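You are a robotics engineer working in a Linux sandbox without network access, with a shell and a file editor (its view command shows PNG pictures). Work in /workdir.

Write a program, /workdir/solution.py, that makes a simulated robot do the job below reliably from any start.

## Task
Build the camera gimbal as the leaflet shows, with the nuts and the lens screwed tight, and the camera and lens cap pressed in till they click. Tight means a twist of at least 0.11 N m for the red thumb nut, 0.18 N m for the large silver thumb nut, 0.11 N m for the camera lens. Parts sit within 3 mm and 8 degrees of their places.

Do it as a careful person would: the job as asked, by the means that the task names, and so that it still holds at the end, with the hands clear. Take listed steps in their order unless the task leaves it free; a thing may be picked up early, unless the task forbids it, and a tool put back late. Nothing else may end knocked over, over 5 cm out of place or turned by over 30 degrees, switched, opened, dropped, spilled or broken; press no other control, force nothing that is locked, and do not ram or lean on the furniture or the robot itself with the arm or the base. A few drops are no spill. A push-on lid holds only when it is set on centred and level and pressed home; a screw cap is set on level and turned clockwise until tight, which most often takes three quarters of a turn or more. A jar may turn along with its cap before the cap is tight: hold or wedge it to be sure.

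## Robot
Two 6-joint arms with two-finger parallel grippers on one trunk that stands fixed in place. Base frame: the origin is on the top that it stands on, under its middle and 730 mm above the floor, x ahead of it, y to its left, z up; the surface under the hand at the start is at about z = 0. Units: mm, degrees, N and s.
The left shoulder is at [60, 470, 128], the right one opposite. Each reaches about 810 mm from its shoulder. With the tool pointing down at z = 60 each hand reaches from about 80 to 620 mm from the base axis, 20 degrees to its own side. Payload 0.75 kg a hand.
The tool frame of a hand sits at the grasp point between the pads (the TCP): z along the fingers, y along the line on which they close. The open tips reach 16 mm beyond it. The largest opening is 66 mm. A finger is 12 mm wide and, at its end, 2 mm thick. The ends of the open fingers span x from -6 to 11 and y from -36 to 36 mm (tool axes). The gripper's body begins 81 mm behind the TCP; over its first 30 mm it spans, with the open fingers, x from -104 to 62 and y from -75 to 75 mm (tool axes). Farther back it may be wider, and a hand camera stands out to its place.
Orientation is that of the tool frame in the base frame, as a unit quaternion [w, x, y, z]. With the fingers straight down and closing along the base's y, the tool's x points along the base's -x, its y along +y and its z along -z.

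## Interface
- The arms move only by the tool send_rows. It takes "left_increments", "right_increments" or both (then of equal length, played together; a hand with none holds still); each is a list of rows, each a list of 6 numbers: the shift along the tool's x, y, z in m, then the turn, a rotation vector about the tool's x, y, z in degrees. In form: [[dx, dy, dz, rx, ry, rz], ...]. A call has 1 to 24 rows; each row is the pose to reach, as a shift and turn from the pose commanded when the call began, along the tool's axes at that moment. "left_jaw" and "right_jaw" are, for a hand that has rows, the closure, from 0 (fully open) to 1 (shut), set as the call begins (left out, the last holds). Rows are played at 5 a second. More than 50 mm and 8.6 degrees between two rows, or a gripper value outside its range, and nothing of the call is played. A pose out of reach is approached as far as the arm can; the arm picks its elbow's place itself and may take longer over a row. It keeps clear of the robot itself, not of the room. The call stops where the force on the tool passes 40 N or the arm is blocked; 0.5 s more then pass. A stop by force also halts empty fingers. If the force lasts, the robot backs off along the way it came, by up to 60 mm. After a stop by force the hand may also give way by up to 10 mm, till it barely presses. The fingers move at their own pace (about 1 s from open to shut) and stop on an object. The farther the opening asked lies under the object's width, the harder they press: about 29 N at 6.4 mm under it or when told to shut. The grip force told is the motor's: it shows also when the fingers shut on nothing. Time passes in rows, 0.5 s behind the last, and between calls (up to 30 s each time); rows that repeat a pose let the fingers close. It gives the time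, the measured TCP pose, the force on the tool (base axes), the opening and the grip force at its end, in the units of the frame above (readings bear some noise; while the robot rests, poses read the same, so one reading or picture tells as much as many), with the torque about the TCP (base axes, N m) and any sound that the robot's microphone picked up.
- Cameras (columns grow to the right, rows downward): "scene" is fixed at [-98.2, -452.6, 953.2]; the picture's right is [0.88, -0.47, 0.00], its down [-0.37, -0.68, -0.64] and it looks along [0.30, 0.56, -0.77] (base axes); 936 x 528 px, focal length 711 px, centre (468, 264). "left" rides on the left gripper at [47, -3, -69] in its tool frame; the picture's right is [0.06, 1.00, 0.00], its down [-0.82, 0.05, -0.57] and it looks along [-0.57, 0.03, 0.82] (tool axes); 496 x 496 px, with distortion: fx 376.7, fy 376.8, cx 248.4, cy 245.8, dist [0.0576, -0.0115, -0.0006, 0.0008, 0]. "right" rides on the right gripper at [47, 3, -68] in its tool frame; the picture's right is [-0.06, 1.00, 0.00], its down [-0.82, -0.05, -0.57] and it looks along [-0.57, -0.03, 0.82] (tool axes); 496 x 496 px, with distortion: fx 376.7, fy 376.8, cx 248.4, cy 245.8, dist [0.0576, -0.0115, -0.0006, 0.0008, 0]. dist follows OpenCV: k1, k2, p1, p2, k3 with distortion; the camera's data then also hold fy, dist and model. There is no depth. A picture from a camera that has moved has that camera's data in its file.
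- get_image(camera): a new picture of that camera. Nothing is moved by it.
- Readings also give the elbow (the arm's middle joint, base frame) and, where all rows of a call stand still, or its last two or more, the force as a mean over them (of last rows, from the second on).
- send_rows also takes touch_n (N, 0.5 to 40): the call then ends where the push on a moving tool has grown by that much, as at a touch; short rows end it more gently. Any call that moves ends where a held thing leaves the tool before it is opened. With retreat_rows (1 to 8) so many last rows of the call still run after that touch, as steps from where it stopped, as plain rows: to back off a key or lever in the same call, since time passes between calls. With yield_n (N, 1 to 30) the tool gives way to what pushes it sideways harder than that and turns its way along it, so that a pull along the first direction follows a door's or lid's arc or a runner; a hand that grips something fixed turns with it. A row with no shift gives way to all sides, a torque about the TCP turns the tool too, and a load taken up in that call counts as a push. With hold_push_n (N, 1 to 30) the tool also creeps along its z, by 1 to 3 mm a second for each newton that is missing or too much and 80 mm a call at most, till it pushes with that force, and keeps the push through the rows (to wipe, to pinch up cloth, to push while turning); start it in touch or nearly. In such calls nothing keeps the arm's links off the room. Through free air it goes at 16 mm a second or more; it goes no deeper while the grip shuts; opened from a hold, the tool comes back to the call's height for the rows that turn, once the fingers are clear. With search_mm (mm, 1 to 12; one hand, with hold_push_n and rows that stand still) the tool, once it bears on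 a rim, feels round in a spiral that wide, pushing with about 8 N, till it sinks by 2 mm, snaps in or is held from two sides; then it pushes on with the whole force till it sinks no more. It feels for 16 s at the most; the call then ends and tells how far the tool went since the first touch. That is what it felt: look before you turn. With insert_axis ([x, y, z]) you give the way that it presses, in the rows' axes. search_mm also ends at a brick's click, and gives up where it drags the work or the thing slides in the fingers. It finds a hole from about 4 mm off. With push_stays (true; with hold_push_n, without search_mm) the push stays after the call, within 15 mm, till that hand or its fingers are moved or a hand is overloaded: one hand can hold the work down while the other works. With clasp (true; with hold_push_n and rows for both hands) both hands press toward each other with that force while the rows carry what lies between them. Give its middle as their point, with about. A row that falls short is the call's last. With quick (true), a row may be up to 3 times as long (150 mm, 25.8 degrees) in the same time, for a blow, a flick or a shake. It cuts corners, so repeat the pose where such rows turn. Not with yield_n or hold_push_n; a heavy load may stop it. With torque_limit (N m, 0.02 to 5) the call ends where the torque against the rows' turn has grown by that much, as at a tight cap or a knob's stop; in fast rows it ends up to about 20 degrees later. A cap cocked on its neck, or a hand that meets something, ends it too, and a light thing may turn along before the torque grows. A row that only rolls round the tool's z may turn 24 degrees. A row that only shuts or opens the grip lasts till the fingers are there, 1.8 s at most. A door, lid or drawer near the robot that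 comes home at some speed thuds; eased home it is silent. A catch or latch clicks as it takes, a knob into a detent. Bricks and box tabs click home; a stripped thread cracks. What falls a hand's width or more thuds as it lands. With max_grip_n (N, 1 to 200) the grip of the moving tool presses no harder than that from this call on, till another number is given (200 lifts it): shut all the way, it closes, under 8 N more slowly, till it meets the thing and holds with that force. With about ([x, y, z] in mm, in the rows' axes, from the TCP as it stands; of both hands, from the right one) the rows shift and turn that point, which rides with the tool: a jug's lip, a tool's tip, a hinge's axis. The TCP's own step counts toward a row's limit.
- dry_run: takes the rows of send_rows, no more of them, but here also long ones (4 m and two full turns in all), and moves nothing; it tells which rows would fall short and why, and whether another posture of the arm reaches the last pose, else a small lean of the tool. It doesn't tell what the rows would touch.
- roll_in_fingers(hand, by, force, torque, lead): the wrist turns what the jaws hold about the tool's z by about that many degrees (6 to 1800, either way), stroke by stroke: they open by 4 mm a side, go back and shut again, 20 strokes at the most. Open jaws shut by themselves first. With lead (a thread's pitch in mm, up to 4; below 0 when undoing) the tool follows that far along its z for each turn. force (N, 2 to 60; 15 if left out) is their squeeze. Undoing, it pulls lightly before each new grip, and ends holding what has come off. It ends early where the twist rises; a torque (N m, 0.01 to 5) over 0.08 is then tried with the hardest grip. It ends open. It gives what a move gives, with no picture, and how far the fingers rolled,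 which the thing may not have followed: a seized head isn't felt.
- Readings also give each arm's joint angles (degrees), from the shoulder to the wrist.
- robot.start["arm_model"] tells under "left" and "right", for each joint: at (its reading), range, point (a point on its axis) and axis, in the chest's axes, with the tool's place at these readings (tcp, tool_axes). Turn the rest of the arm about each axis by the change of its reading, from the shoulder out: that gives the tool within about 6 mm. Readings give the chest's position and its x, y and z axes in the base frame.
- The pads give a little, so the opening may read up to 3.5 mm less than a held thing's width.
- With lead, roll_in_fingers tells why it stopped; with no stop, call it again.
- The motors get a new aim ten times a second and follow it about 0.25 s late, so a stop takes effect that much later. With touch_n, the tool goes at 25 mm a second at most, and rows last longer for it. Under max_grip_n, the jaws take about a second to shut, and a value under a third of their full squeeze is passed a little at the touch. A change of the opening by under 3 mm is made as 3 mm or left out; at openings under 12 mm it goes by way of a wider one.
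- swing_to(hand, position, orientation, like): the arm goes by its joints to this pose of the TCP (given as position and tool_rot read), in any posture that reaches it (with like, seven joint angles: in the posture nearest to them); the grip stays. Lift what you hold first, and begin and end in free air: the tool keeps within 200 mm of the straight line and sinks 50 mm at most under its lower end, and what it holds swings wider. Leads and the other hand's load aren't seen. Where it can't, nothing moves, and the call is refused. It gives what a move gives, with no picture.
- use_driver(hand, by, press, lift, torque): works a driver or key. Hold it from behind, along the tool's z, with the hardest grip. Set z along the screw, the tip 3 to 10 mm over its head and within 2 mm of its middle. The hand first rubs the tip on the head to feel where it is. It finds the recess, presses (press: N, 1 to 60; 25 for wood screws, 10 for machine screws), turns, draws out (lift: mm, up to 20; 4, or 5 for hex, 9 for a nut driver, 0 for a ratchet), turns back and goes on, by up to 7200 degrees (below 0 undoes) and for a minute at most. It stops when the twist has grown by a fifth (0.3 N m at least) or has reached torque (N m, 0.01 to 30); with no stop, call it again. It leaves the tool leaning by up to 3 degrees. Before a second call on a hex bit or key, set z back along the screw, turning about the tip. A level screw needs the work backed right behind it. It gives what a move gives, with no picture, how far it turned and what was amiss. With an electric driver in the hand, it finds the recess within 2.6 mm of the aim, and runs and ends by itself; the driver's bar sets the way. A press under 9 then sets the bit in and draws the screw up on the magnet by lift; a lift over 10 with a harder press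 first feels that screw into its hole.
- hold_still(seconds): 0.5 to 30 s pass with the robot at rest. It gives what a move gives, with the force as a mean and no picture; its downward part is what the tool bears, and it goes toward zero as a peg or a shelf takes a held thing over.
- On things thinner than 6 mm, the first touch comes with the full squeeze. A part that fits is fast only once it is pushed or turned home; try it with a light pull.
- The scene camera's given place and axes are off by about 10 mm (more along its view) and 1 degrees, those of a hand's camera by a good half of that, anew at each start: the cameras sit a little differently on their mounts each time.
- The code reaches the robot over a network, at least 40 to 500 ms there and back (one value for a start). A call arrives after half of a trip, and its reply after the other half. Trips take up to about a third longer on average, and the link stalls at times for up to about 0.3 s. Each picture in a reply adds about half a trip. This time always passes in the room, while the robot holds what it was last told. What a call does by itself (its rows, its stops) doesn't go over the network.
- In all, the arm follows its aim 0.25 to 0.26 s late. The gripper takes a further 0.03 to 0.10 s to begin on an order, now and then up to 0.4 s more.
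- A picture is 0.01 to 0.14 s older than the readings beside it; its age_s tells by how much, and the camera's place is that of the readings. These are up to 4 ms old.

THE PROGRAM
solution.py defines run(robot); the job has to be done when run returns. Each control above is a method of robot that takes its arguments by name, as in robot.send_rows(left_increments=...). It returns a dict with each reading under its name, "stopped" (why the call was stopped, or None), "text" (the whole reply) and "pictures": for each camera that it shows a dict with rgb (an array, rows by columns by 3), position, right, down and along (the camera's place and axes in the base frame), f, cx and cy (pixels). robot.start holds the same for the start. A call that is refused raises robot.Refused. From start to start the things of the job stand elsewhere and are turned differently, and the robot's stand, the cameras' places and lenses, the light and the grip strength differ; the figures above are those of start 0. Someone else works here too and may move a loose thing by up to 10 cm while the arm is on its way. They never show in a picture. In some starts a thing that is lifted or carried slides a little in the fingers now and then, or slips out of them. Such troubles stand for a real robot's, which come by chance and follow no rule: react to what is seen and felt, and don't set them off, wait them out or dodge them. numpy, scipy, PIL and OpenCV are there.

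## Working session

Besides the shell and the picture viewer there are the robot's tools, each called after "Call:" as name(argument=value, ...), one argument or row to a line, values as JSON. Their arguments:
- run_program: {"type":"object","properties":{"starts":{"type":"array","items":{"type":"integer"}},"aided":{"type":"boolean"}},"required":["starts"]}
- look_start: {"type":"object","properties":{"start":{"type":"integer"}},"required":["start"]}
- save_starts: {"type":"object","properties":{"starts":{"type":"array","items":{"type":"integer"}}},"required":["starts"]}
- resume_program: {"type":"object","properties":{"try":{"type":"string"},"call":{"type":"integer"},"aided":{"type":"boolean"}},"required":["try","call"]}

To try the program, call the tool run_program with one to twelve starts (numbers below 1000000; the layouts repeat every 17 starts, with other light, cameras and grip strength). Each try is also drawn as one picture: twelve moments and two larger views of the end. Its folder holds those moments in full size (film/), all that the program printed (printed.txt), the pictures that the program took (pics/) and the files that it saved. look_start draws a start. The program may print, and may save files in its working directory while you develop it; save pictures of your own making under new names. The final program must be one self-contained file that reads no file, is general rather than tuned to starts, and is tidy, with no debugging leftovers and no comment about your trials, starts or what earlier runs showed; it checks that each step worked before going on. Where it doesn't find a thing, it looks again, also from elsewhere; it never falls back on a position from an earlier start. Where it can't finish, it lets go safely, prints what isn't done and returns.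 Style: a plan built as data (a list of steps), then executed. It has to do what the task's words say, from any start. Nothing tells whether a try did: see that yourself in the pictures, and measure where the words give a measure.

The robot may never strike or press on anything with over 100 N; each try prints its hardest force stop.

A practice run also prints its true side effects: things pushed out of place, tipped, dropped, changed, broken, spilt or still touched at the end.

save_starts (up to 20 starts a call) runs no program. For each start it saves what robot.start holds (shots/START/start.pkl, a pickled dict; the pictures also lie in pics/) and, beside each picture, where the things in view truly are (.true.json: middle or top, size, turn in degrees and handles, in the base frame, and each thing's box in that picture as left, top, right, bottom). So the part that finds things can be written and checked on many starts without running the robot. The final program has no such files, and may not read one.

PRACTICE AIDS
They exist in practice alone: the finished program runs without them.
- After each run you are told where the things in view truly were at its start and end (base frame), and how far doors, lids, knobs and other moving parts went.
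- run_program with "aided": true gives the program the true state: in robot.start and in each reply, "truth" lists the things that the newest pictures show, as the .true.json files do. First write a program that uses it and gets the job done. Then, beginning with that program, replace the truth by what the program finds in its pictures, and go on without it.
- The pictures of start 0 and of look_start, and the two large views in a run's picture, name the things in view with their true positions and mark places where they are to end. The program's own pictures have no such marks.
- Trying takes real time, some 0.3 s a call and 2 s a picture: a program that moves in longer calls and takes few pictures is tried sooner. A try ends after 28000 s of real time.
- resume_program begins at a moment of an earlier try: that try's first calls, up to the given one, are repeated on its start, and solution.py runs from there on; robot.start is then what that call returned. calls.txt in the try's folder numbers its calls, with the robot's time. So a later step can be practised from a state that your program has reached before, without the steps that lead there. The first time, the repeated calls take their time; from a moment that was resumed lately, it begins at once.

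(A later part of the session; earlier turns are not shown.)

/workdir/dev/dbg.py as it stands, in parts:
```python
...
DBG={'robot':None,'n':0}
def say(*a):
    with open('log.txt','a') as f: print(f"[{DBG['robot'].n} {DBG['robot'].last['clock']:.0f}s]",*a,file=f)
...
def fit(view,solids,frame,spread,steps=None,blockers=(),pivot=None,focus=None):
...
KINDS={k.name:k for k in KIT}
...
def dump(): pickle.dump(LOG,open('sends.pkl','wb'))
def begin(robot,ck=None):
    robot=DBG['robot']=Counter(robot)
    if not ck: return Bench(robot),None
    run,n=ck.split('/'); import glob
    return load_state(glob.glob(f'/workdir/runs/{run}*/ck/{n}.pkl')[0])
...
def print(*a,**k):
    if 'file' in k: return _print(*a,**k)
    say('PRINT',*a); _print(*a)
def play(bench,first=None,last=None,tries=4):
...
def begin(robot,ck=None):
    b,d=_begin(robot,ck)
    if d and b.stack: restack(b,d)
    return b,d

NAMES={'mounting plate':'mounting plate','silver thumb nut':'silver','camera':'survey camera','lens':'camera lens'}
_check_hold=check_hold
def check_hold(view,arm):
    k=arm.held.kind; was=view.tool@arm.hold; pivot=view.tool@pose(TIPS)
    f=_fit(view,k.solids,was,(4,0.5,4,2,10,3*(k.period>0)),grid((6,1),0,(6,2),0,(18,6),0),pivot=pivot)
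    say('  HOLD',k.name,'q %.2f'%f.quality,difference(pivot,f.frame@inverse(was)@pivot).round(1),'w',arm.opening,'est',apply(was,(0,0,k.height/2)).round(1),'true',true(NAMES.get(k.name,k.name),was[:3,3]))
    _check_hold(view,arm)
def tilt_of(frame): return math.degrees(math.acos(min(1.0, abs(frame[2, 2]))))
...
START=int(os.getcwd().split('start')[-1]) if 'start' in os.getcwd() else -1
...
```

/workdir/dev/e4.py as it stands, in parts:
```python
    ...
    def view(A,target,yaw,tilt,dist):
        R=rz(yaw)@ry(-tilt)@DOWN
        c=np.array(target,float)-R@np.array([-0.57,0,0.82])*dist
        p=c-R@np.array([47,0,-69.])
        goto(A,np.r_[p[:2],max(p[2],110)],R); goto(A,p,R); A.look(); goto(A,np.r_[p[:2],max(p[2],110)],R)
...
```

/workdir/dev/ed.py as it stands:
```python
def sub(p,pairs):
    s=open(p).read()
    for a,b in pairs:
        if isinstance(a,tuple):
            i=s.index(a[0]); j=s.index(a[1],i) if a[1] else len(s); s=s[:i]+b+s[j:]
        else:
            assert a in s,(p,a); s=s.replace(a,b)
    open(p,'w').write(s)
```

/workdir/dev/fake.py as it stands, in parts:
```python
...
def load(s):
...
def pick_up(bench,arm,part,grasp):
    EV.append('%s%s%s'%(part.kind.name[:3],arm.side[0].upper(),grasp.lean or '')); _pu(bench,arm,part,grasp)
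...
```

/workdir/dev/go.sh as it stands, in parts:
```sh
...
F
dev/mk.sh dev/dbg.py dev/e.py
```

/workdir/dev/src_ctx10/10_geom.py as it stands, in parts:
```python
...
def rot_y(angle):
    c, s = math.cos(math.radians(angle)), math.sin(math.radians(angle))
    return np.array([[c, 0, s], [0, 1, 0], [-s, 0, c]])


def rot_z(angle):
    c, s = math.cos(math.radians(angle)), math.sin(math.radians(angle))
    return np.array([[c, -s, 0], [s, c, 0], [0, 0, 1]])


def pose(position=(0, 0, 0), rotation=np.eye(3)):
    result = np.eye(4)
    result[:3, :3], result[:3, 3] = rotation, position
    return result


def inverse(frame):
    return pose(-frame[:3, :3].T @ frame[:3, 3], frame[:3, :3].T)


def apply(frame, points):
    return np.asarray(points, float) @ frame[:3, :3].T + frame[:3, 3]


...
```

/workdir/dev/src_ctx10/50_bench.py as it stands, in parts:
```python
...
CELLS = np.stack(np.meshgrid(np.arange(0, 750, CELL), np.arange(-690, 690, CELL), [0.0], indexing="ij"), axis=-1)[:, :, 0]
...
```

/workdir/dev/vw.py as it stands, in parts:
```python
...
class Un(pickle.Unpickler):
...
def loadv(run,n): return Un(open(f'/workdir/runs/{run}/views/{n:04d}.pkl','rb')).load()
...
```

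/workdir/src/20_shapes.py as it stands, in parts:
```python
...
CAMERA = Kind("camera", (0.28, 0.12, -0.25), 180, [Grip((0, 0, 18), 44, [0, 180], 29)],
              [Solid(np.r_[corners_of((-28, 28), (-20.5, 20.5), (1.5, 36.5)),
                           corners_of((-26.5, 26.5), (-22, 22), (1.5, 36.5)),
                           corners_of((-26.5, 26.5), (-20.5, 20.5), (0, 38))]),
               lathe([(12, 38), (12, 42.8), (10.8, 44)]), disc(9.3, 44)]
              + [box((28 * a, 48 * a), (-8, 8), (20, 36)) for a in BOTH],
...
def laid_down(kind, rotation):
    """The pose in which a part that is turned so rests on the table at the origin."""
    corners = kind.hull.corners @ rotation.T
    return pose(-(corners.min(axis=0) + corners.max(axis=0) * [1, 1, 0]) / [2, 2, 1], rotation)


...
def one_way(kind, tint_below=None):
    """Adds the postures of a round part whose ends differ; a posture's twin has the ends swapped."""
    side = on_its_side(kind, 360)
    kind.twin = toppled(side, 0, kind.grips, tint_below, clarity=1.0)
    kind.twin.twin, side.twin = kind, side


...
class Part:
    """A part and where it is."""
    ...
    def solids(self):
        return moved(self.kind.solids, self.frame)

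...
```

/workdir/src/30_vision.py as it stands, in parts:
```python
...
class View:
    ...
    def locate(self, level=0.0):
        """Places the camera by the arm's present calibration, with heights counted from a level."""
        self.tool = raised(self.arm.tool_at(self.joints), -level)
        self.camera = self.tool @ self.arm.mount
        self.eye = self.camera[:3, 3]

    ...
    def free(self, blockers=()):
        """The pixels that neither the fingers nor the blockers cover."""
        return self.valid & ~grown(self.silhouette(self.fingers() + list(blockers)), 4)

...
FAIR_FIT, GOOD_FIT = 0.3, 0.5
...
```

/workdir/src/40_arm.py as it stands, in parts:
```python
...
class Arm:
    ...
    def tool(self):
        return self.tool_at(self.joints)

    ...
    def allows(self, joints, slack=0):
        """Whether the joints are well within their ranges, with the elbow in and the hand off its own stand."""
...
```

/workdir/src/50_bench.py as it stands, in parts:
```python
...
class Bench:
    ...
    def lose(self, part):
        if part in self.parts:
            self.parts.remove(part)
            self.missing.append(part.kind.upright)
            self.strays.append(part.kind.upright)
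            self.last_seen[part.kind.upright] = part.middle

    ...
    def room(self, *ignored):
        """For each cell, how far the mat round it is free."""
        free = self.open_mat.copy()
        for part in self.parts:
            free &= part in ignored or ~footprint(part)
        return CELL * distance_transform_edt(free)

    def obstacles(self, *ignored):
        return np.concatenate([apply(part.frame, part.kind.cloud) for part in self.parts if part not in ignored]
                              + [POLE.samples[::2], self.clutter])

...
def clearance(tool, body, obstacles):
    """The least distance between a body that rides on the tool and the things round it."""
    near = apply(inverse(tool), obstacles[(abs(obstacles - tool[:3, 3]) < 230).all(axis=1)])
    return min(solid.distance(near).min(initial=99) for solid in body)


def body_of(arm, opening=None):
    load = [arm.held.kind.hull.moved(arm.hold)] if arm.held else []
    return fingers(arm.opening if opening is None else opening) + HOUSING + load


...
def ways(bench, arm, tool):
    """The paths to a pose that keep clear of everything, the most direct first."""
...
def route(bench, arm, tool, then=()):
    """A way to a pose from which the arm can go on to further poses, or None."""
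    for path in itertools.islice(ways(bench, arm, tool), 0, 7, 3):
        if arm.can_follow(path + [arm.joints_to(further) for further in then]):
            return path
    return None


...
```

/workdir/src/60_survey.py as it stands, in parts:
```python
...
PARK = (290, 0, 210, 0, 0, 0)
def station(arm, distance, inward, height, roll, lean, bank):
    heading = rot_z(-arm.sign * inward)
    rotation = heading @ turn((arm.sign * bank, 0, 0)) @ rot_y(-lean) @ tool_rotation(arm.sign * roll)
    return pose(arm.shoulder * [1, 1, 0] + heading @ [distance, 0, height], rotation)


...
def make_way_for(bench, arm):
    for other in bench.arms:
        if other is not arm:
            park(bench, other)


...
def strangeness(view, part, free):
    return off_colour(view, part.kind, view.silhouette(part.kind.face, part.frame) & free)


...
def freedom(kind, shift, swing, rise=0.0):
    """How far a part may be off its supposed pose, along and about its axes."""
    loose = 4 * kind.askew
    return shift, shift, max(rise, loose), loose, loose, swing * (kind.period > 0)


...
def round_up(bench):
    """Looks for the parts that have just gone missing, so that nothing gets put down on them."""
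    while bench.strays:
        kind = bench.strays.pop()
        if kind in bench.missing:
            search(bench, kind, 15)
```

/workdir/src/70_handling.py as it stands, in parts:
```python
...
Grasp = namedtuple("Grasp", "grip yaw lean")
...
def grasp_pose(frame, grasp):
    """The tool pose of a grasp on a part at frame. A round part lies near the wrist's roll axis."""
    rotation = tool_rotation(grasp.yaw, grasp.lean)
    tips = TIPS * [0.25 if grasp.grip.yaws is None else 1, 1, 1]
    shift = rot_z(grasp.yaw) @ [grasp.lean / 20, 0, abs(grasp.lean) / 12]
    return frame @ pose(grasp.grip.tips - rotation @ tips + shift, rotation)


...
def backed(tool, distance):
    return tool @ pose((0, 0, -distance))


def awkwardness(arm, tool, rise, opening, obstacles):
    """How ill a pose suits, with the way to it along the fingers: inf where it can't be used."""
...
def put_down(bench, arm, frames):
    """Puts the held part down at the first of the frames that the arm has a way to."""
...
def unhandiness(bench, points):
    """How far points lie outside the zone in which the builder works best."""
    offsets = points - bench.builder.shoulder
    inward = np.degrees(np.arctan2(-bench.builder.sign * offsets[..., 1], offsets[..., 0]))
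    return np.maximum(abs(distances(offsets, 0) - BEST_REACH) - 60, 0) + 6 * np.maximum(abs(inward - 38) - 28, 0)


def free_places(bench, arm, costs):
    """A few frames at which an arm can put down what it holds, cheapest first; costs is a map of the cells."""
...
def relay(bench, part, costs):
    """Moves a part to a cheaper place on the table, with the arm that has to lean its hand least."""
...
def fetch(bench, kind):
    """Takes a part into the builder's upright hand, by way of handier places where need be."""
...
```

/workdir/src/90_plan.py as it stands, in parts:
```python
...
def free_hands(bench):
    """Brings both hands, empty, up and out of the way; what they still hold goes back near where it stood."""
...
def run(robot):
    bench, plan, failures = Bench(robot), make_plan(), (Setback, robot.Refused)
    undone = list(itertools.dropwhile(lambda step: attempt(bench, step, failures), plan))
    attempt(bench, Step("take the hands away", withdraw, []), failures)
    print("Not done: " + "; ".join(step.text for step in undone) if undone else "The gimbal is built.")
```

```bash
cd /workdir && python3 - <<'E'
import sys; sys.path.insert(0,'dev')
from ed import sub
sub('dev/dbg.py',[('''def check_hold(view,arm):
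    k=arm.held.kind;''','''def check_hold(bench,view):
    arm=view.arm; k=arm.held.kind;'''),('_check_hold(view,arm)','_check_hold(bench,view)')])
E
cat > dev/t47.py <<'E'
import sys,time; sys.path.insert(0,'dev')
from vw import *
NAMES={'silver thumb nut':'silver','lens':'camera lens'}
for f in sorted(glob.glob('runs/0[4-9]*/views/*.pkl')):
    run,n=f.split('/')[1],int(f[-8:-4])
    try: v,t,tag,parts=loadv(run,n)
    except Exception as e: continue
    if not tag.startswith('way up'): continue
    name=tag[7:tag.index('[')-1]; xy=np.array(tag[tag.index('[')+1:-1].split(),float)
    c=[p for p in parts if p[1]==name and np.linalg.norm(p[2][:2,3]-xy)<1]
    if not c: continue
    part=Part(KINDS[name],c[0][2])
    if part.kind.period: continue
    blockers=[s for p in parts if p is not c[0] and p[1] in KINDS and np.linalg.norm(p[2][:3,3]-part.middle)<100 for s in Part(KINDS[p[1]],p[2]).solids()]
    up=part.kind.upright; r=[]
    for kind in (up,up.twin):
        found=fit(v,kind.solids,part.frame,freedom(kind,2,2),blockers=blockers); s=strangeness(v,Part(kind,found.frame),v.free(blockers))
        r.append((max(found.quality-FAIR_FIT,0)*found.samples/(1+s**2/2),found.quality,s))
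    T=[x['tilt'] for x in t or [] if NAMES.get(up.name,up.name) in x['name'] and np.linalg.norm(np.array(x['centre'])-part.middle)<10]
    print(run[:3],run[9:],n,name,'true',T,'up %.0f q%.2f c%.2f'%r[0],'| down %.0f q%.2f c%.2f'%r[1],'ratio %.2f'%(r[1][0]/max(r[0][0],.1)))
E
python3 dev/t47.py | sort -k4,6 | cut -c1-150
```

```text
044 32 285 lens cap true [] up 48 q0.92 c0.68 | down 29 q0.50 c0.68 ratio 0.59
044 32 301 lens cap true [] up 46 q0.90 c0.70 | down 26 q0.48 c0.70 ratio 0.56
044 32 311 lens cap true [] up 46 q0.90 c0.70 | down 28 q0.50 c0.70 ratio 0.60
044 32 328 lens cap true [] up 48 q0.92 c0.68 | down 28 q0.50 c0.68 ratio 0.59
044 33 484 lens true [] up 31 q0.51 c0.71 | down 14 q0.39 c0.59 ratio 0.45
044 33 488 lens true [] up 32 q0.52 c0.63 | down 12 q0.39 c0.81 ratio 0.39
044 33 505 lens true [] up 34 q0.55 c0.77 | down 14 q0.42 c1.00 ratio 0.40
048 34 1455 lens true [] up 41 q0.55 c0.35 | down 11 q0.38 c0.67 ratio 0.27
051 52 1750 lens true [] up 37 q0.56 c0.77 | down 21 q0.44 c0.66 ratio 0.56
051 52 1754 lens true [] up 47 q0.61 c0.55 | down 19 q0.44 c0.80 ratio 0.40
051 52 1772 lens true [] up 52 q0.64 c0.54 | down 21 q0.46 c0.83 ratio 0.40
044 33 438 lens/2 true [] up 23 q0.43 c0.29 | down 40 q0.53 c0.19 ratio 1.77
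047 28 831 pan motor true [0] up 52 q0.78 c0.73 | down 7 q0.78 c3.99 ratio 0.14
047 28 846 pan motor true [0] up 76 q0.85 c0.14 | down 10 q0.85 c3.65 ratio 0.13
047 28 850 pan motor true [0] up 70 q0.86 c0.39 | down 9 q0.86 c3.78 ratio 0.13
047 29 1162 pan motor true [0] up 53 q0.79 c0.77 | down 8 q0.79 c3.84 ratio 0.15
047 29 1177 pan motor true [0] up 67 q0.81 c0.38 | down 9 q0.81 c3.78 ratio 0.13
047 29 1181 pan motor true [0] up 67 q0.86 c0.51 | down 9 q0.85 c3.76 ratio 0.14
048 41 1123 pan motor true [0] up 68 q0.89 c0.62 | down 8 q0.89 c4.15 ratio 0.12
048 41 1136 pan motor true [0] up 63 q0.88 c0.72 | down 8 q0.88 c4.26 ratio 0.13
048 41 1142 pan motor true [0] up 75 q0.88 c0.35 | down 10 q0.88 c3.80 ratio 0.13
051 51 275 pan motor true [0] up 72 q0.87 c0.37 | down 12 q0.87 c3.31 ratio 0.17
051 51 279 pan motor true [0] up 73 q0.87 c0.34 | down 12 q0.87 c3.36 ratio 0.16
051 51 297 pan motor true [0] up 76 q0.89 c0.30 | down 11 q0.88 c3.43 ratio 0.15
051 53 505 pan motor true [0] up 51 q0.90 c0.35 | down 7 q0.91 c3.77 ratio 0.13
051 53 509 pan motor true [0] up 63 q0.89 c0.72 | down 8 q0.89 c4.21 ratio 0.13
051 53 527 pan motor true [0] up 65 q0.89 c0.65 | down 8 q0.89 c4.15 ratio 0.13
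044 18 633 red thumb nut true [0] up 47 q0.91 c0.45 | down 10 q0.38 c0.36 ratio 0.21
044 18 649 red thumb nut true [0] up 35 q0.88 c0.90 | down 7 q0.37 c0.86 ratio 0.20
044 18 653 red thumb nut true [0] up 46 q0.89 c0.32 | down 21 q0.47 c0.43 ratio 0.46
044 18 768 red thumb nut true [0] up 48 q0.90 c0.35 | down 7 q0.35 c0.50 ratio 0.14
044 18 880 red thumb nut true [0] up 33 q0.89 c1.00 | down 26 q0.60 c1.03 ratio 0.79
044 18 894 red thumb nut true [0] up 28 q0.88 c1.18 | down 19 q0.54 c1.17 ratio 0.66
044 18 900 red thumb nut true [0] up 50 q0.92 c0.24 | down 16 q0.42 c0.38 ratio 0.31
044 32 212 red thumb nut true [0] up 41 q0.89 c0.63 | down 11 q0.41 c0.78 ratio 0.27
044 32 231 red thumb nut true [0] up 40 q0.90 c0.68 | down 15 q0.45 c0.82 ratio 0.37
047 28 613 red thumb nut true [0] up 43 q0.88 c0.45 | down 8 q0.37 c0.54 ratio 0.19
047 28 638 red thumb nut true [0] up 29 q0.88 c1.16 | down 9 q0.41 c1.09 ratio 0.32
047 28 662 red thumb nut true [0] up 42 q0.89 c0.58 | down 7 q0.37 c0.71 ratio 0.17
047 28 689 red thumb nut true [0] up 39 q0.86 c0.66 | down 8 q0.37 c0.78 ratio 0.20
047 28 724 red thumb nut true [0] up 41 q0.89 c0.62 | down 9 q0.38 c0.46 ratio 0.22
047 28 743 red thumb nut true [0] up 44 q0.90 c0.53 | down 12 q0.40 c0.42 ratio 0.28
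047 28 747 red thumb nut true [0] up 42 q0.89 c0.55 | down 4 q0.34 c0.68 ratio 0.09
047 29 1014 red thumb nut true [0] up 31 q0.90 c1.10 | down 10 q0.43 c1.21 ratio 0.32
047 29 1036 red thumb nut true [0] up 49 q0.91 c0.29 | down 30 q0.53 c0.30 ratio 0.61
047 29 1063 red thumb nut true [0] up 39 q0.89 c0.71 | down 8 q0.37 c0.68 ratio 0.20
047 29 1090 red thumb nut true [0] up 46 q0.91 c0.52 | down 18 q0.45 c0.46 ratio 0.39
047 29 1108 red thumb nut true [0] up 46 q0.91 c0.50 | down 17 q0.43 c0.43 ratio 0.36
047 29 1112 red thumb nut true [0] up 45 q0.89 c0.42 | down 29 q0.54 c0.49 ratio 0.64
048 41 631 red thumb nut true [0] up 43 q0.90 c0.56 | down 17 q0.45 c0.57 ratio 0.39
048 41 726 red thumb nut true [0] up 48 q0.92 c0.35 | down 24 q0.49 c0.39 ratio 0.49
048 41 828 red thumb nut true [0] up 48 q0.93 c0.43 | down 19 q0.45 c0.38 ratio 0.39
048 41 845 red thumb nut true [0] up 48 q0.92 c0.42 | down 17 q0.43 c0.38 ratio 0.35
048 41 849 red thumb nut true [0] up 49 q0.93 c0.31 | down 27 q0.52 c0.36 ratio 0.55
048 41 965 red thumb nut true [0] up 42 q0.92 c0.54 | down 22 q0.51 c0.66 ratio 0.52
048 41 981 red thumb nut true [0] up 47 q0.94 c0.29 | down 18 q0.45 c0.43 ratio 0.37
048 41 985 red thumb nut true [0] up 43 q0.89 c0.59 | down 15 q0.44 c0.73 ratio 0.36
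048 43 1029 red thumb nut true [0] up 42 q0.92 c0.52 | down 29 q0.58 c0.65 ratio 0.68
048 43 1068 red thumb nut true [0] up 32 q0.91 c1.04 | down 23 q0.60 c1.16 ratio 0.72
048 43 1072 red thumb nut true [0] up 37 q0.89 c0.84 | down 19 q0.50 c0.91 ratio 0.52
048 43 1309 red thumb nut true [0] up 38 q0.89 c0.78 | down 13 q0.44 c0.92 ratio 0.35
048 43 1319 red thumb nut true [0] up 41 q0.90 c0.66 | down 19 q0.48 c0.76 ratio 0.45
048 43 1527 red thumb nut true [0] up 38 q0.89 c0.78 | down 11 q0.42 c0.92 ratio 0.29
048 43 1537 red thumb nut true [0] up 47 q0.90 c0.31 | down 32 q0.56 c0.42 ratio 0.67
048 43 857 red thumb nut true [0] up 41 q0.89 c0.63 | down 25 q0.52 c0.62 ratio 0.60
048 43 898 red thumb nut true [0] up 43 q0.90 c0.55 | down 25 q0.52 c0.54 ratio 0.59
048 43 933 red thumb nut true [0] up 44 q0.90 c0.53 | down 21 q0.48 c0.53 ratio 0.49
048 43 968 red thumb nut true [0] up 42 q0.90 c0.61 | down 21 q0.48 c0.60 ratio 0.49
048 45 787 red thumb nut true [0] up 35 q0.87 c0.86 | down 22 q0.52 c0.84 ratio 0.64
048 45 891 red thumb nut true [0] up 40 q0.88 c0.68 | down 9 q0.38 c0.52 ratio 0.23
048 45 910 red thumb nut true [0] up 42 q0.89 c0.63 | down 11 q0.39 c0.51 ratio 0.27
048 45 914 red thumb nut true [0] up 38 q0.88 c0.74 | down 19 q0.48 c0.75 ratio 0.49
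051 60 898 red thumb nut true [0] up 48 q0.91 c0.41 | down 22 q0.48 c0.47 ratio 0.46
044 33 247 silver thumb nut true [0] up 44 q0.78 c0.17 | down 11 q0.39 c0.37 ratio 0.26
044 33 254 silver thumb nut true [] up 33 q0.70 c0.22 | down 0 q0.16 c0.24 ratio 0.00
044 33 280 silver thumb nut true [] up 37 q0.74 c0.24 | down 0 q0.22 c0.30 ratio 0.00
044 33 296 silver thumb nut true [] up 33 q0.70 c0.25 | down 0 q0.17 c0.28 ratio 0.00
044 33 322 silver thumb nut true [] up 37 q0.74 c0.17 | down 0 q0.20 c0.19 ratio 0.00
```

```bash
cd /workdir && python3 - <<'E'
import sys; sys.path.insert(0,'dev')
from ed import sub
sub('src/20_shapes.py',[('tint_below, clarity=1.0)','tint_below, clarity=1.15)')])
sub('src/90_plan.py',[('(Setback, robot.Refused)','(Setback, robot.Refused, ValueError)')])
E
cat > dev/e28.py <<'E'
def refetch(bench,kind):
    for bench.setbacks in range(4):
        try: fetch(bench,kind); print('fetched',kind.name); free_hands(bench); round_up(bench); return
        except Setback as e: print(e); free_hands(bench); round_up(bench)
    print('NOT fetched',kind.name)
def topple(bench):
    global grasp_pose
    part=locate(bench,CAMERA); side=CAMERA.postures[2]; arm=bench.builder
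    relay(bench,part,unhandiness(bench,CELLS)/3-2*bench.room(part))
    g=Grasp(side.grips[0],0,-42); hold_s=inverse(grasp_pose(np.eye(4),g)); hold_u=hold_s@laid_down(CAMERA,rot_y(90)@rot_z(90))
    tips=apply(inverse(laid_down(CAMERA,rot_y(90)@rot_z(90))),g.grip.tips); gp=grasp_pose
    for arm in bench.arms:
        for yaw in (0,180):
            f=part.frame@pose(rotation=rot_z(yaw)); t=f@inverse(hold_u)
            say('topple',arm.side,yaw,awkwardness(arm,t,40,66,bench.obstacles(part)))
            if awkwardness(arm,t,40,66,bench.obstacles(part))<math.inf:
                make_way_for(bench,arm)
                if route(bench,arm,backed(t,40),[t]):
                    part.frame=f; grasp_pose=lambda fr,gr:fr@inverse(hold_u)
                    try: pick_up(bench,arm,part,Grasp(g.grip._replace(tips=tips),0,48))
                    finally: grasp_pose=gp
                    part.kind=side; arm.hold=arm.hold@inverse(laid_down(CAMERA,rot_y(90)@rot_z(90)))
                    put_down(bench,arm,free_places(bench,arm,unhandiness(bench,CELLS)/3-bench.room(part)))
                    print('toppled'); bench.lose(part); free_hands(bench); round_up(bench); return
    print('could not topple')
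def run(robot):
    bench,done=begin(robot,None); DBG['bench']=bench
    if START not in (55,56): return play(bench,None,None,8)
    play(bench,None,'find the parts')
    for _ in range(2):
        try: bench.setbacks=0; topple(bench); refetch(bench,CAMERA)
        except Setback as e: print('test',e); free_hands(bench); round_up(bench)
        except Exception: print(traceback.format_exc()[-700:])
    dump()
E
dev/mk.sh dev/dbg.py dev/e28.py && cat dev/fake.py | sed -n 30,60p | cut -c1-200
```

```text
    if s.held and foot_height(s)<8 and foot_height(s)<5: s.joints=s.joints_to(raised(s.tool,-min(3,foot_height(s))))
    return True
Arm.feel_down=feel_down
def set_jaws(s,o,f=0): s.opening=o
Arm.set_jaws=set_jaws
def bear_down(s,f): s.clicked=True; return dict(stopped=None)
Arm.bear_down=bear_down
def squeeze(arm,grip): arm.opening=grip.width-1; return True
def spot(*a,**k): pass
def look_round(*a): yield None
Arm.rebase=spot
check_hold=confirm=spot
def find_axis(bench,view,at,*a): return standing(bench.gimbal.frame@pose((*at,0)))
def feel_in(arm,tool,entry,rest): arm.slide(tool); arm.slide(raised(tool,max(-4,rest-entry))); return True
def screw_tight(bench,fitting,seat,pitch,torque):
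    arm, kind, grip = bench.builder, fitting.kind, fitting.kind.grips[0]
    axis=inspect(bench, fitting.at, bench.gimbal.kind.height + 30, None)
    start,last=free_sweep(bench,fitting,pose(axis[:3, 3] + [0, 0, seat + grip.tips[2] + TIPS[2]], tool_rotation(0)),grip.width+7)
    travel(bench, arm, raised(start, kind.height + 15), opening=grip.width+7); arm.slide(start); arm.slide(raised(start,50))
    bench.enter(fitting.name, Part(kind, pose((*fitting.at, seat))))
_pu=pick_up
def pick_up(bench,arm,part,grasp):
    EV.append('%s%s%s'%(part.kind.name[:3],arm.side[0].upper(),grasp.lean or '')); _pu(bench,arm,part,grasp)
_print=print
def print(*a): EV.append(' '.join(map(str,a)))
if __name__=='__main__':
    for s in map(int,sys.argv[1:]):
        b=load(s); EV.clear(); t=time.process_time(); TRIES=3; ok=True
        for step in make_plan()[1:]+[Step('away',withdraw,[])]:
            if not attempt(b,step,(Setback,)): ok=False; break
        _print(s,'OK' if ok else 'FAIL','%.0fs'%(time.process_time()-t),b.gimbal.frame[:2,3],len([e for e in EV if len(e)<9]),' '.join(e for e in EV if e[-1]!='L' ),flush=True)
```

Call:
run_program(
  starts=[55,56,57,58,59,61],
  aided=true,
)

```text
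start 55: the program ran to its end; ended at 566 s after 359 calls; force stops 0; side effects: none; picture: runs/052_start55/film.png
truly, at the start (base frame, mm): gimbal mounting plate middle [377.0, -33.0, 24.0], turned 89.0 degrees; tall blue damper middle [218.0, 42.0, 8.0], turned 66.0 degrees; short white damper middle [440.0, 173.0, 6.0], turned -178.0 degrees; tall blue damper middle [286.0, -12.0, 8.0], turned -134.0 degrees; short white damper middle [157.0, 53.0, 6.0], turned 142.0 degrees; tall blue damper middle [280.0, 386.0, 8.0], turned -144.0 degrees; short white damper middle [251.0, 118.0, 6.0], turned -149.0 degrees; tall blue damper middle [132.0, 277.0, 8.0], turned 129.0 degrees; short white damper middle [393.0, 283.0, 6.0], turned -42.0 degrees; floating plate middle [351.0, 139.0, 20.0], turned 96.0 degrees; pan motor middle [76.0, -220.0, 10.0], turned -173.0 degrees; gimbal yoke middle [212.0, -134.0, 33.0], turned -48.0 degrees; red thumb nut middle [275.0, 432.0, 6.0], turned -136.0 degrees; red thumb nut middle [262.0, 321.0, 6.0], turned -106.0 degrees; red thumb nut middle [202.0, 305.0, 6.0], turned -141.0 degrees; red thumb nut middle [186.0, 197.0, 6.0], turned 30.0 degrees
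truly, at the end (base frame, mm): gimbal mounting plate middle [377.0, -33.0, 24.0], turned 89.0 degrees; tall blue damper middle [218.0, 42.0, 8.0], turned 66.0 degrees; short white damper middle [440.0, 173.0, 6.0], turned -178.0 degrees; tall blue damper middle [286.0, -12.0, 8.0], turned -134.0 degrees; short white damper middle [157.0, 53.0, 6.0], turned 142.0 degrees; tall blue damper middle [280.0, 386.0, 8.0], turned -144.0 degrees; short white damper middle [251.0, 118.0, 6.0], turned -149.0 degrees; tall blue damper middle [132.0, 277.0, 8.0], turned 129.0 degrees; short white damper middle [393.0, 283.0, 6.0], turned -42.0 degrees; floating plate middle [351.0, 139.0, 20.0], turned 96.0 degrees; pan motor middle [76.0, -220.0, 10.0], turned -173.0 degrees; gimbal yoke middle [212.0, -134.0, 33.0], turned -48.0 degrees; red thumb nut middle [275.0, 432.0, 6.0], turned -136.0 degrees; red thumb nut middle [262.0, 321.0, 6.0], turned -106.0 degrees; red thumb nut middle [202.0, 305.0, 6.0], turned -141.0 degrees; red thumb nut middle [186.0, 197.0, 6.0], turned 30.0 degrees
could not topple
fetched camera
the camera is not where it was
fetched camera
could not topple
fetched camera

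start 56: the program ran to its end; ended at 382 s after 240 calls; force stops 0; side effects: none; picture: runs/052_start56/film.png
truly, at the start (base frame, mm): gimbal mounting plate middle [257.0, 59.0, 24.0], turned 63.0 degrees; tall blue damper middle [384.0, 151.0, 8.0], turned 122.0 degrees; short white damper middle [259.0, -100.0, 6.0], turned -175.0 degrees; tall blue damper middle [135.0, -33.0, 8.0], turned -17.0 degrees; short white damper middle [435.0, -7.0, 6.0], turned 161.0 degrees; tall blue damper middle [151.0, 141.0, 8.0], turned 125.0 degrees; short white damper middle [153.0, 335.0, 6.0], turned -170.0 degrees; tall blue damper middle [78.0, 103.0, 8.0], turned -72.0 degrees; short white damper middle [198.0, 210.0, 6.0], turned -34.0 degrees; floating plate middle [364.0, 364.0, 20.0], turned 51.0 degrees; pan motor middle [237.0, -198.0, 10.0], turned -2.0 degrees; gimbal yoke middle [519.0, -304.0, 33.0], turned -38.0 degrees; red thumb nut middle [410.0, 106.0, 6.0], turned -107.0 degrees; red thumb nut middle [287.0, 187.0, 6.0], turned 99.0 degrees; red thumb nut middle [208.0, 421.0, 6.0], turned 147.0 degrees; red thumb nut middle [133.0, 212.0, 6.0], turned 55.0 degrees
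truly, at the end (base frame, mm): gimbal mounting plate middle [257.0, 59.0, 24.0], turned 63.0 degrees; tall blue damper middle [384.0, 151.0, 8.0], turned 122.0 degrees; short white damper middle [259.0, -100.0, 6.0], turned -175.0 degrees; tall blue damper middle [135.0, -33.0, 8.0], turned -17.0 degrees; short white damper middle [435.0, -7.0, 6.0], turned 161.0 degrees; tall blue damper middle [151.0, 141.0, 8.0], turned 125.0 degrees; short white damper middle [153.0, 335.0, 6.0], turned -170.0 degrees; tall blue damper middle [78.0, 103.0, 8.0], turned -72.0 degrees; short white damper middle [198.0, 210.0, 6.0], turned -34.0 degrees; floating plate middle [364.0, 364.0, 20.0], turned 51.0 degrees; pan motor middle [237.0, -198.0, 10.0], turned -2.0 degrees; gimbal yoke middle [519.0, -304.0, 33.0], turned -38.0 degrees; red thumb nut middle [410.0, 106.0, 6.0], turned -107.0 degrees; red thumb nut middle [287.0, 187.0, 6.0], turned 99.0 degrees; red thumb nut middle [208.0, 421.0, 6.0], turned 147.0 degrees; red thumb nut middle [133.0, 212.0, 6.0], turned 55.0 degrees
could not topple
fetched camera
test no free way for the left hand

start 57: the program ran to its end; ended at 2952 s after 1773 calls; force stops 0; side effects: none; picture: runs/052_start57/film.png
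truly, at the start (base frame, mm): gimbal mounting plate middle [365.0, 16.0, 24.0], turned -86.0 degrees; tall blue damper middle [132.0, 154.0, 8.0], turned 87.0 degrees; short white damper middle [250.0, -103.0, 6.0], turned -174.0 degrees; tall blue damper middle [454.0, 306.0, 8.0], turned 151.0 degrees; short white damper middle [357.0, -115.0, 6.0], turned -112.0 degrees; short white damper middle [165.0, 251.0, 6.0], turned 175.0 degrees; short white damper middle [299.0, 156.0, 6.0], turned 136.0 degrees; floating plate middle [404.0, 163.0, 20.0], turned -23.0 degrees; pan motor middle [455.0, -185.0, 10.0], turned 86.0 degrees; gimbal yoke middle [72.0, -137.0, 33.0], turned -167.0 degrees; red thumb nut middle [238.0, -7.0, 6.0], turned 172.0 degrees; red thumb nut middle [407.0, -110.0, 6.0], turned -76.0 degrees; red thumb nut middle [248.0, 284.0, 6.0], turned -163.0 degrees; red thumb nut middle [291.0, 239.0, 6.0], turned 69.0 degrees; large silver thumb nut middle [436.0, -273.0, 7.0], turned -129.0 degrees; survey camera middle [215.0, 100.0, 22.0], turned 108.0 degrees
truly, at the end (base frame, mm): gimbal mounting plate middle [355.0, 339.0, 24.0], turned -65.0 degrees; short white damper middle [342.0, 282.0, 32.0], turned -161.0 degrees; short white damper middle [302.0, 365.0, 32.0], turned 150.0 degrees; floating plate middle [354.0, 339.0, 42.0], turned 115.0 degrees; pan motor middle [354.0, 338.0, 36.0], turned 122.0 degrees; gimbal yoke middle [355.0, 339.0, 79.0], turned 116.0 degrees; red thumb nut middle [342.0, 282.0, 44.0], turned -133.0 degrees; red thumb nut middle [407.0, 313.0, 44.0], turned -71.0 degrees; red thumb nut middle [368.0, 396.0, 44.0], turned -166.0 degrees; red thumb nut middle [303.0, 365.0, 44.0], turned 57.0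 degrees; survey camera middle [355.0, 339.0, 98.0], turned 116.0 degrees; camera lens middle [355.0, 339.0, 129.0], turned -35.0 degrees; lens cap middle [355.0, 339.0, 142.0], turned 61.0 degrees; propeller blade middle [355.0, -604.0, 67.0], turned 90.0 degrees; cracked propeller blade middle [264.0, -518.0, 5.0], turned -87.0 degrees; red scrap tray middle [470.0, -480.0, 11.0], turned -90.0 degrees
put on the red thumb nut 3: the red thumb nut is not where it was
DONE

start 58: the program ran to its end; ended at 2831 s after 1788 calls; force stops 0; side effects: none; picture: runs/052_start58/film.png
truly, at the start (base frame, mm): gimbal mounting plate middle [327.0, -53.0, 24.0], turned 141.0 degrees; tall blue damper middle [132.0, -138.0, 8.0], turned 156.0 degrees; short white damper middle [186.0, -57.0, 6.0], turned -101.0 degrees; tall blue damper middle [306.0, 222.0, 8.0], turned -102.0 degrees; short white damper middle [159.0, 21.0, 6.0], turned -18.0 degrees; tall blue damper middle [135.0, 120.0, 8.0], turned -76.0 degrees; short white damper middle [308.0, 125.0, 6.0], turned 131.0 degrees; tall blue damper middle [138.0, 338.0, 8.0], turned 15.0 degrees; short white damper middle [229.0, 185.0, 6.0], turned -175.0 degrees; floating plate middle [416.0, 229.0, 20.0], turned -87.0 degrees; pan motor middle [133.0, -214.0, 10.0], turned 50.0 degrees; gimbal yoke middle [301.0, -374.0, 33.0], turned -89.0 degrees; red thumb nut middle [188.0, 370.0, 6.0], turned 83.0 degrees; red thumb nut middle [256.0, 335.0, 6.0], turned -153.0 degrees; red thumb nut middle [115.0, 193.0, 6.0], turned 71.0 degrees; red thumb nut middle [340.0, 77.0, 6.0], turned 23.0 degrees
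truly, at the end (base frame, mm): gimbal mounting plate middle [365.0, 365.0, 24.0], turned -170.0 degrees; short white damper middle [404.0, 408.0, 32.0], turned 46.0 degrees; tall blue damper middle [326.0, 323.0, 14.0], turned -91.0 degrees; short white damper middle [417.0, 338.0, 32.0], turned 122.0 degrees; short white damper middle [314.0, 393.0, 32.0], turned 159.0 degrees; short white damper middle [327.0, 322.0, 32.0], turned -140.0 degrees; floating plate middle [366.0, 366.0, 42.0], turned 10.0 degrees; pan motor middle [366.0, 366.0, 36.0], turned 125.0 degrees; gimbal yoke middle [366.0, 366.0, 79.0], turned 10.0 degrees; red thumb nut middle [405.0, 409.0, 44.0], turned -149.0 degrees; red thumb nut middle [326.0, 322.0, 44.0], turned 178.0 degrees; red thumb nut middle [417.0, 338.0, 44.0], turned 155.0 degrees; red thumb nut middle [314.0, 393.0, 44.0], turned 22.0 degrees; survey camera middle [366.0, 366.0, 98.0], turned -170.0 degrees; camera lens middle [366.0, 366.0, 129.0], turned 76.0 degrees; lens cap middle [366.0, 366.0, 142.0], turned -140.0 degrees
put on the blue damper 2: the fingers missed the blue damper
DONE

start 59: the program ran to its end; ended at 3281 s after 1969 calls; force stops 0; side effects: none; picture: runs/052_start59/film.png
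truly, at the start (base frame, mm): gimbal mounting plate middle [268.0, -150.0, 24.0], turned -104.0 degrees; tall blue damper middle [463.0, -48.0, 8.0], turned -143.0 degrees; short white damper middle [383.0, 221.0, 6.0], turned -29.0 degrees; tall blue damper middle [534.0, 275.0, 8.0], turned -172.0 degrees; short white damper middle [280.0, 18.0, 6.0], turned -157.0 degrees; tall blue damper middle [304.0, -23.0, 8.0], turned 82.0 degrees; short white damper middle [218.0, 17.0, 6.0], turned 78.0 degrees; tall blue damper middle [389.0, 269.0, 8.0], turned 162.0 degrees; short white damper middle [411.0, 359.0, 6.0], turned -33.0 degrees; floating plate middle [462.0, 230.0, 20.0], turned -90.0 degrees; pan motor middle [382.0, -7.0, 10.0], turned -125.0 degrees; gimbal yoke middle [411.0, -150.0, 33.0], turned -64.0 degrees; red thumb nut middle [115.0, -20.0, 6.0], turned 133.0 degrees; red thumb nut middle [294.0, 181.0, 6.0], turned 147.0 degrees; red thumb nut middle [290.0, 124.0, 6.0], turned 82.0 degrees; red thumb nut middle [268.0, 248.0, 6.0], turned 53.0 degrees
truly, at the end (base frame, mm): gimbal mounting plate middle [256.0, 206.0, 24.0], turned -122.0 degrees; tall blue damper middle [262.0, 148.0, 14.0], turned -161.0 degrees; short white damper middle [310.0, 225.0, 32.0], turned -47.0 degrees; short white damper middle [201.0, 186.0, 32.0], turned -159.0 degrees; tall blue damper middle [201.0, 186.0, 14.0], turned 77.0 degrees; short white damper middle [262.0, 148.0, 32.0], turned 81.0 degrees; short white damper middle [249.0, 263.0, 32.0], turned -61.0 degrees; floating plate middle [256.0, 206.0, 42.0], turned -122.0 degrees; pan motor middle [256.0, 206.0, 36.0], turned -99.0 degrees; gimbal yoke middle [256.0, 206.0, 79.0], turned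 59.0 degrees; red thumb nut middle [262.0, 147.0, 44.0], turned -94.0 degrees; red thumb nut middle [249.0, 264.0, 44.0], turned 116.0 degrees; red thumb nut middle [310.0, 226.0, 44.0], turned 69.0 degrees; red thumb nut middle [201.0, 185.0, 44.0], turned 9.0 degrees; survey camera middle [256.0, 206.0, 98.0], turned -121.0 degrees; camera lens middle [256.0, 206.0, 129.0], turned 96.0 degrees
put on the blue damper 1: the blue damper has shifted in the fingers
put on the floating plate: the left hand was stopped on its way: stopped in row 8 (left hand): the held thing left the tool; the commanded pose is now the measured one
DONE

start 61: the program ran to its end; ended at 3509 s after 1687 calls; force stops 0; side effects: none; picture: runs/052_start61/film.png
truly, at the start (base frame, mm): gimbal mounting plate middle [330.0, 97.0, 24.0], turned -25.0 degrees; tall blue damper middle [247.0, 199.0, 8.0], turned -41.0 degrees; short white damper middle [272.0, 247.0, 6.0], turned 169.0 degrees; tall blue damper middle [339.0, 479.0, 8.0], turned 7.0 degrees; short white damper middle [153.0, 58.0, 6.0], turned 142.0 degrees; tall blue damper middle [177.0, 308.0, 8.0], turned 56.0 degrees; short white damper middle [313.0, 310.0, 6.0], turned -23.0 degrees; tall blue damper middle [200.0, 425.0, 8.0], turned -137.0 degrees; short white damper middle [124.0, 266.0, 6.0], turned 136.0 degrees; floating plate middle [407.0, 337.0, 20.0], turned -85.0 degrees; pan motor middle [113.0, -65.0, 10.0], turned -145.0 degrees; gimbal yoke middle [96.0, -137.0, 33.0], turned 164.0 degrees; red thumb nut middle [429.0, -31.0, 6.0], turned 39.0 degrees; red thumb nut middle [88.0, 124.0, 6.0], turned -40.0 degrees; red thumb nut middle [421.0, 239.0, 6.0], turned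 -39.0 degrees; red thumb nut middle [269.0, 366.0, 6.0], turned -137.0 degrees
truly, at the end (base frame, mm): gimbal mounting plate middle [311.0, 178.0, 24.0], turned -8.0 degrees; tall blue damper middle [260.0, 149.0, 14.0], turned -40.0 degrees; short white damper middle [271.0, 220.0, 32.0], turned 167.0 degrees; short white damper middle [350.0, 136.0, 32.0], turned -154.0 degrees; tall blue damper middle [350.0, 136.0, 14.0], turned 98.0 degrees; short white damper middle [260.0, 150.0, 32.0], turned -53.0 degrees; short white damper middle [361.0, 207.0, 32.0], turned -146.0 degrees; floating plate middle [310.0, 178.0, 42.0], turned -8.0 degrees; pan motor middle [311.0, 178.0, 36.0], turned 16.0 degrees; gimbal yoke middle [311.0, 178.0, 79.0], turned 172.0 degrees; red thumb nut middle [361.0, 207.0, 44.0], turned 24.0 degrees; red thumb nut middle [260.0, 149.0, 44.0], turned 11.0 degrees; red thumb nut middle [270.0, 221.0, 44.0], turned -30.0 degrees; red thumb nut middle [351.0, 136.0, 44.0], turned 174.0 degrees; large silver thumb nut middle [310.0, 178.0, 58.0], turned 178.0 degrees; survey camera middle [311.0, 178.0, 98.0], turned 172.0 degrees
DONE
```

```bash
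cd /workdir; grep -n "topple\|PRINT\|picked\|put down\|dry" runs/052_start56/log.txt | cut -c1-220; echo; grep -n "topple" runs/052_start55/log.txt | cut -c1-200; tail -12 runs/052_start56/log.txt | cut -c1-250
```

```text
11:[163 264s]  picked camera by right lean 0 at [347. -98.] tcp [348.07 -98.47  60.82] tilt 0.4 q6 37 w 43.4 Fz -4.5 Mz 0.01 part [344.58 -99.6   26.52]
14:[172 275s]  put down
15:[172 275s] topple left 0 inf
16:[172 275s] topple left 180 inf
17:[172 275s] topple right 0 inf
18:[172 275s] topple right 180 inf
19:[172 275s] PRINT could not topple
22:[188 299s]  picked camera by right lean 0 at [ 371. -103.] tcp [ 370.02 -101.41   60.05] tilt 0.9 q6 -29 w 43.4 Fz -3.6 Mz 0.02 part [ 369.15 -104.61   26.61]
25:[196 308s]  put down
28:[207 328s]  picked camera by left lean 0 at [336.  -9.] tcp [333.51  -9.    59.7 ] tilt 0.6 q6 57 w 43.4 Fz -4.4 Mz -0.02 part [334.65  -6.51  25.2 ]
29:[207 328s] PRINT fetched camera
32:[219 343s]  put down
35:[236 377s] PRINT test no free way for the left hand

16:[181 292s] topple left 0 inf
17:[181 292s] topple left 180 inf
18:[181 292s] topple right 0 inf
19:[181 292s] topple right 180 inf
20:[181 292s] PRINT could not topple
60:[325 512s] topple left 0 inf
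61:[325 512s] topple left 180 inf
62:[325 512s] topple right 0 inf
63:[325 512s] topple right 180 inf
64:[325 512s] PRINT could not topple
[196 308s]   fit spot q 0.76 n 230 at [336.26  -8.08  -0.  ] moved [ 0.28 -0.42 -0.  ] [ 0.  -0.  -0.2]
[196 308s]  put down
[202 319s]   fit spot q 0.75 n 228 at [336.12  -8.55  -0.  ] moved [-0.14 -0.47 -0.  ] [-0.   0.  -0.2]
[205 325s]   settle 2 None
[207 328s]  picked camera by left lean 0 at [336.  -9.] tcp [333.51  -9.    59.7 ] tilt 0.6 q6 57 w 43.4 Fz -4.4 Mz -0.02 part [334.65  -6.51  25.2 ]
[207 328s] PRINT fetched camera
[216 340s]   feel_down True 2 tcp [335.01  -8.39  34.51] tilt 0.3 q6 56 w 43.4 Fz 8.86 Mz -0.02 part [336.16  -6.02  -0.01]
[219 343s]   fit spot q 0.73 n 231 at [336.29  -5.98  -0.  ] moved [ 0.12  0.05 -0.  ] [-0.   0.   0.1]
[219 343s]  put down
[229 359s]   found camera [337.  -6.  22.] yaw 60 true []
[229 359s]  search done camera True 8
[236 377s] PRINT test no free way for the left hand
```

View /workdir/runs/052_start59/film.png

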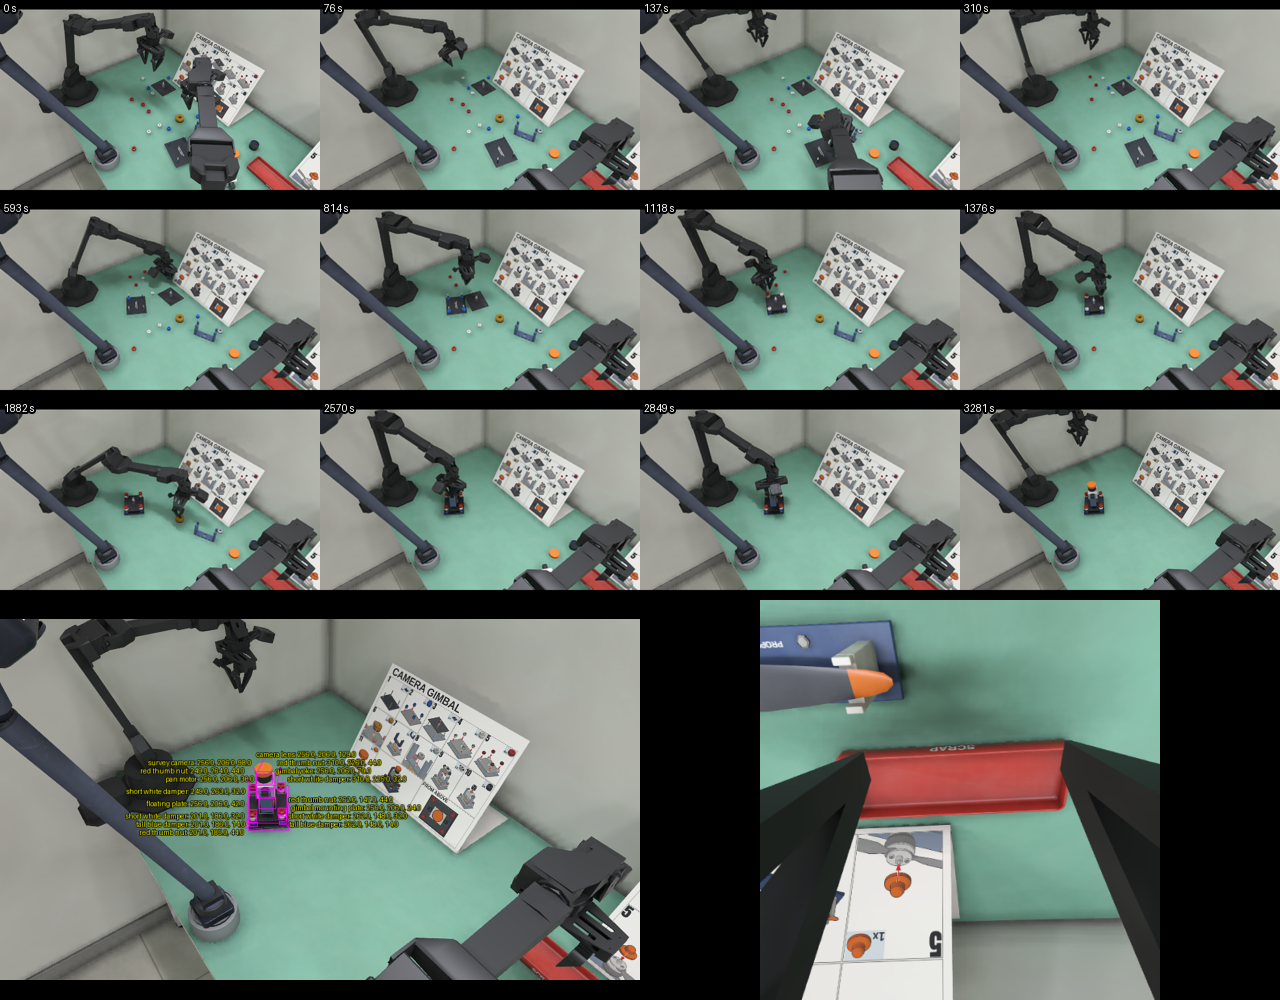

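```bash
cd /workdir && tail -12 runs/052_start56/calls.txt | cut -c1-150; cat > dev/t48.py <<'E'
import sys,time; sys.path.insert(0,'dev')
from vw import *
run='runs/052_start56'
n,b,e=Un(open(glob.glob(run+'/ck/*.pkl')[0],'rb')).load()
L=pickle.load(open(run+'/sends.pkl','rb'))
for l in L[-9:]: print(l[0],l[1],l[3].round(1),l[7],l[8])
for a in b.arms:
    l=[l for l in L if l[1]==a.side][-1]; a.joints=a.aim=l[3]; a.opening=l[7]
    print(a.side,a.tool[:3,3],a.allows(a.joints),a.allows(a.joints,4),clearance(a.tool,body_of(a),b.obstacles()),len(list(ways(b,a,station(a,*PARK)))))
E
python3 dev/t48.py
```

```text
229 359.1 s get_image
230 368.4 s dry_run
231 372.7 s send_rows
232 372.8 s dry_run
233 374.1 s dry_run
234 374.2 s dry_run
235 376.8 s send_rows
236 376.9 s get_image
237 378.6 s send_rows
238 379.6 s send_rows
239 380.6 s send_rows
240 381.6 s send_rows
223 left [-20.1   0.7  95.4   5.   84.   14.4] 54.5 None
224 left [ -2.  -13.9 108.3   4.8  85.6  -4. ] 54.5 None
228 right [66.8 22.3 63.9  3.  93.8 90.5] 66.0 None
231 right [ -0.2 -12.5 107.1   2.1  86.    2.1] 66.0 None
235 left [-6.6 21.4 65.8  4.9 92.7 -3.5] 66.0 None
237 left [-6.6 21.3 65.8  4.8 92.8 -3.5] 66.0 None
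238 left [-6.6 21.4 65.7  4.8 92.9 -3.5] 66.0 None
239 right [ -0.1 -12.7 107.4   2.   85.9   2.3] 66.0 None
240 right [ -0.1 -12.7 107.4   2.   85.9   2.3] 66.0 None
left [526.62 429.08 200.12] True True 54.862159256660334 8
right [ 348.77 -470.77  209.5 ] True True 99.0 6
```

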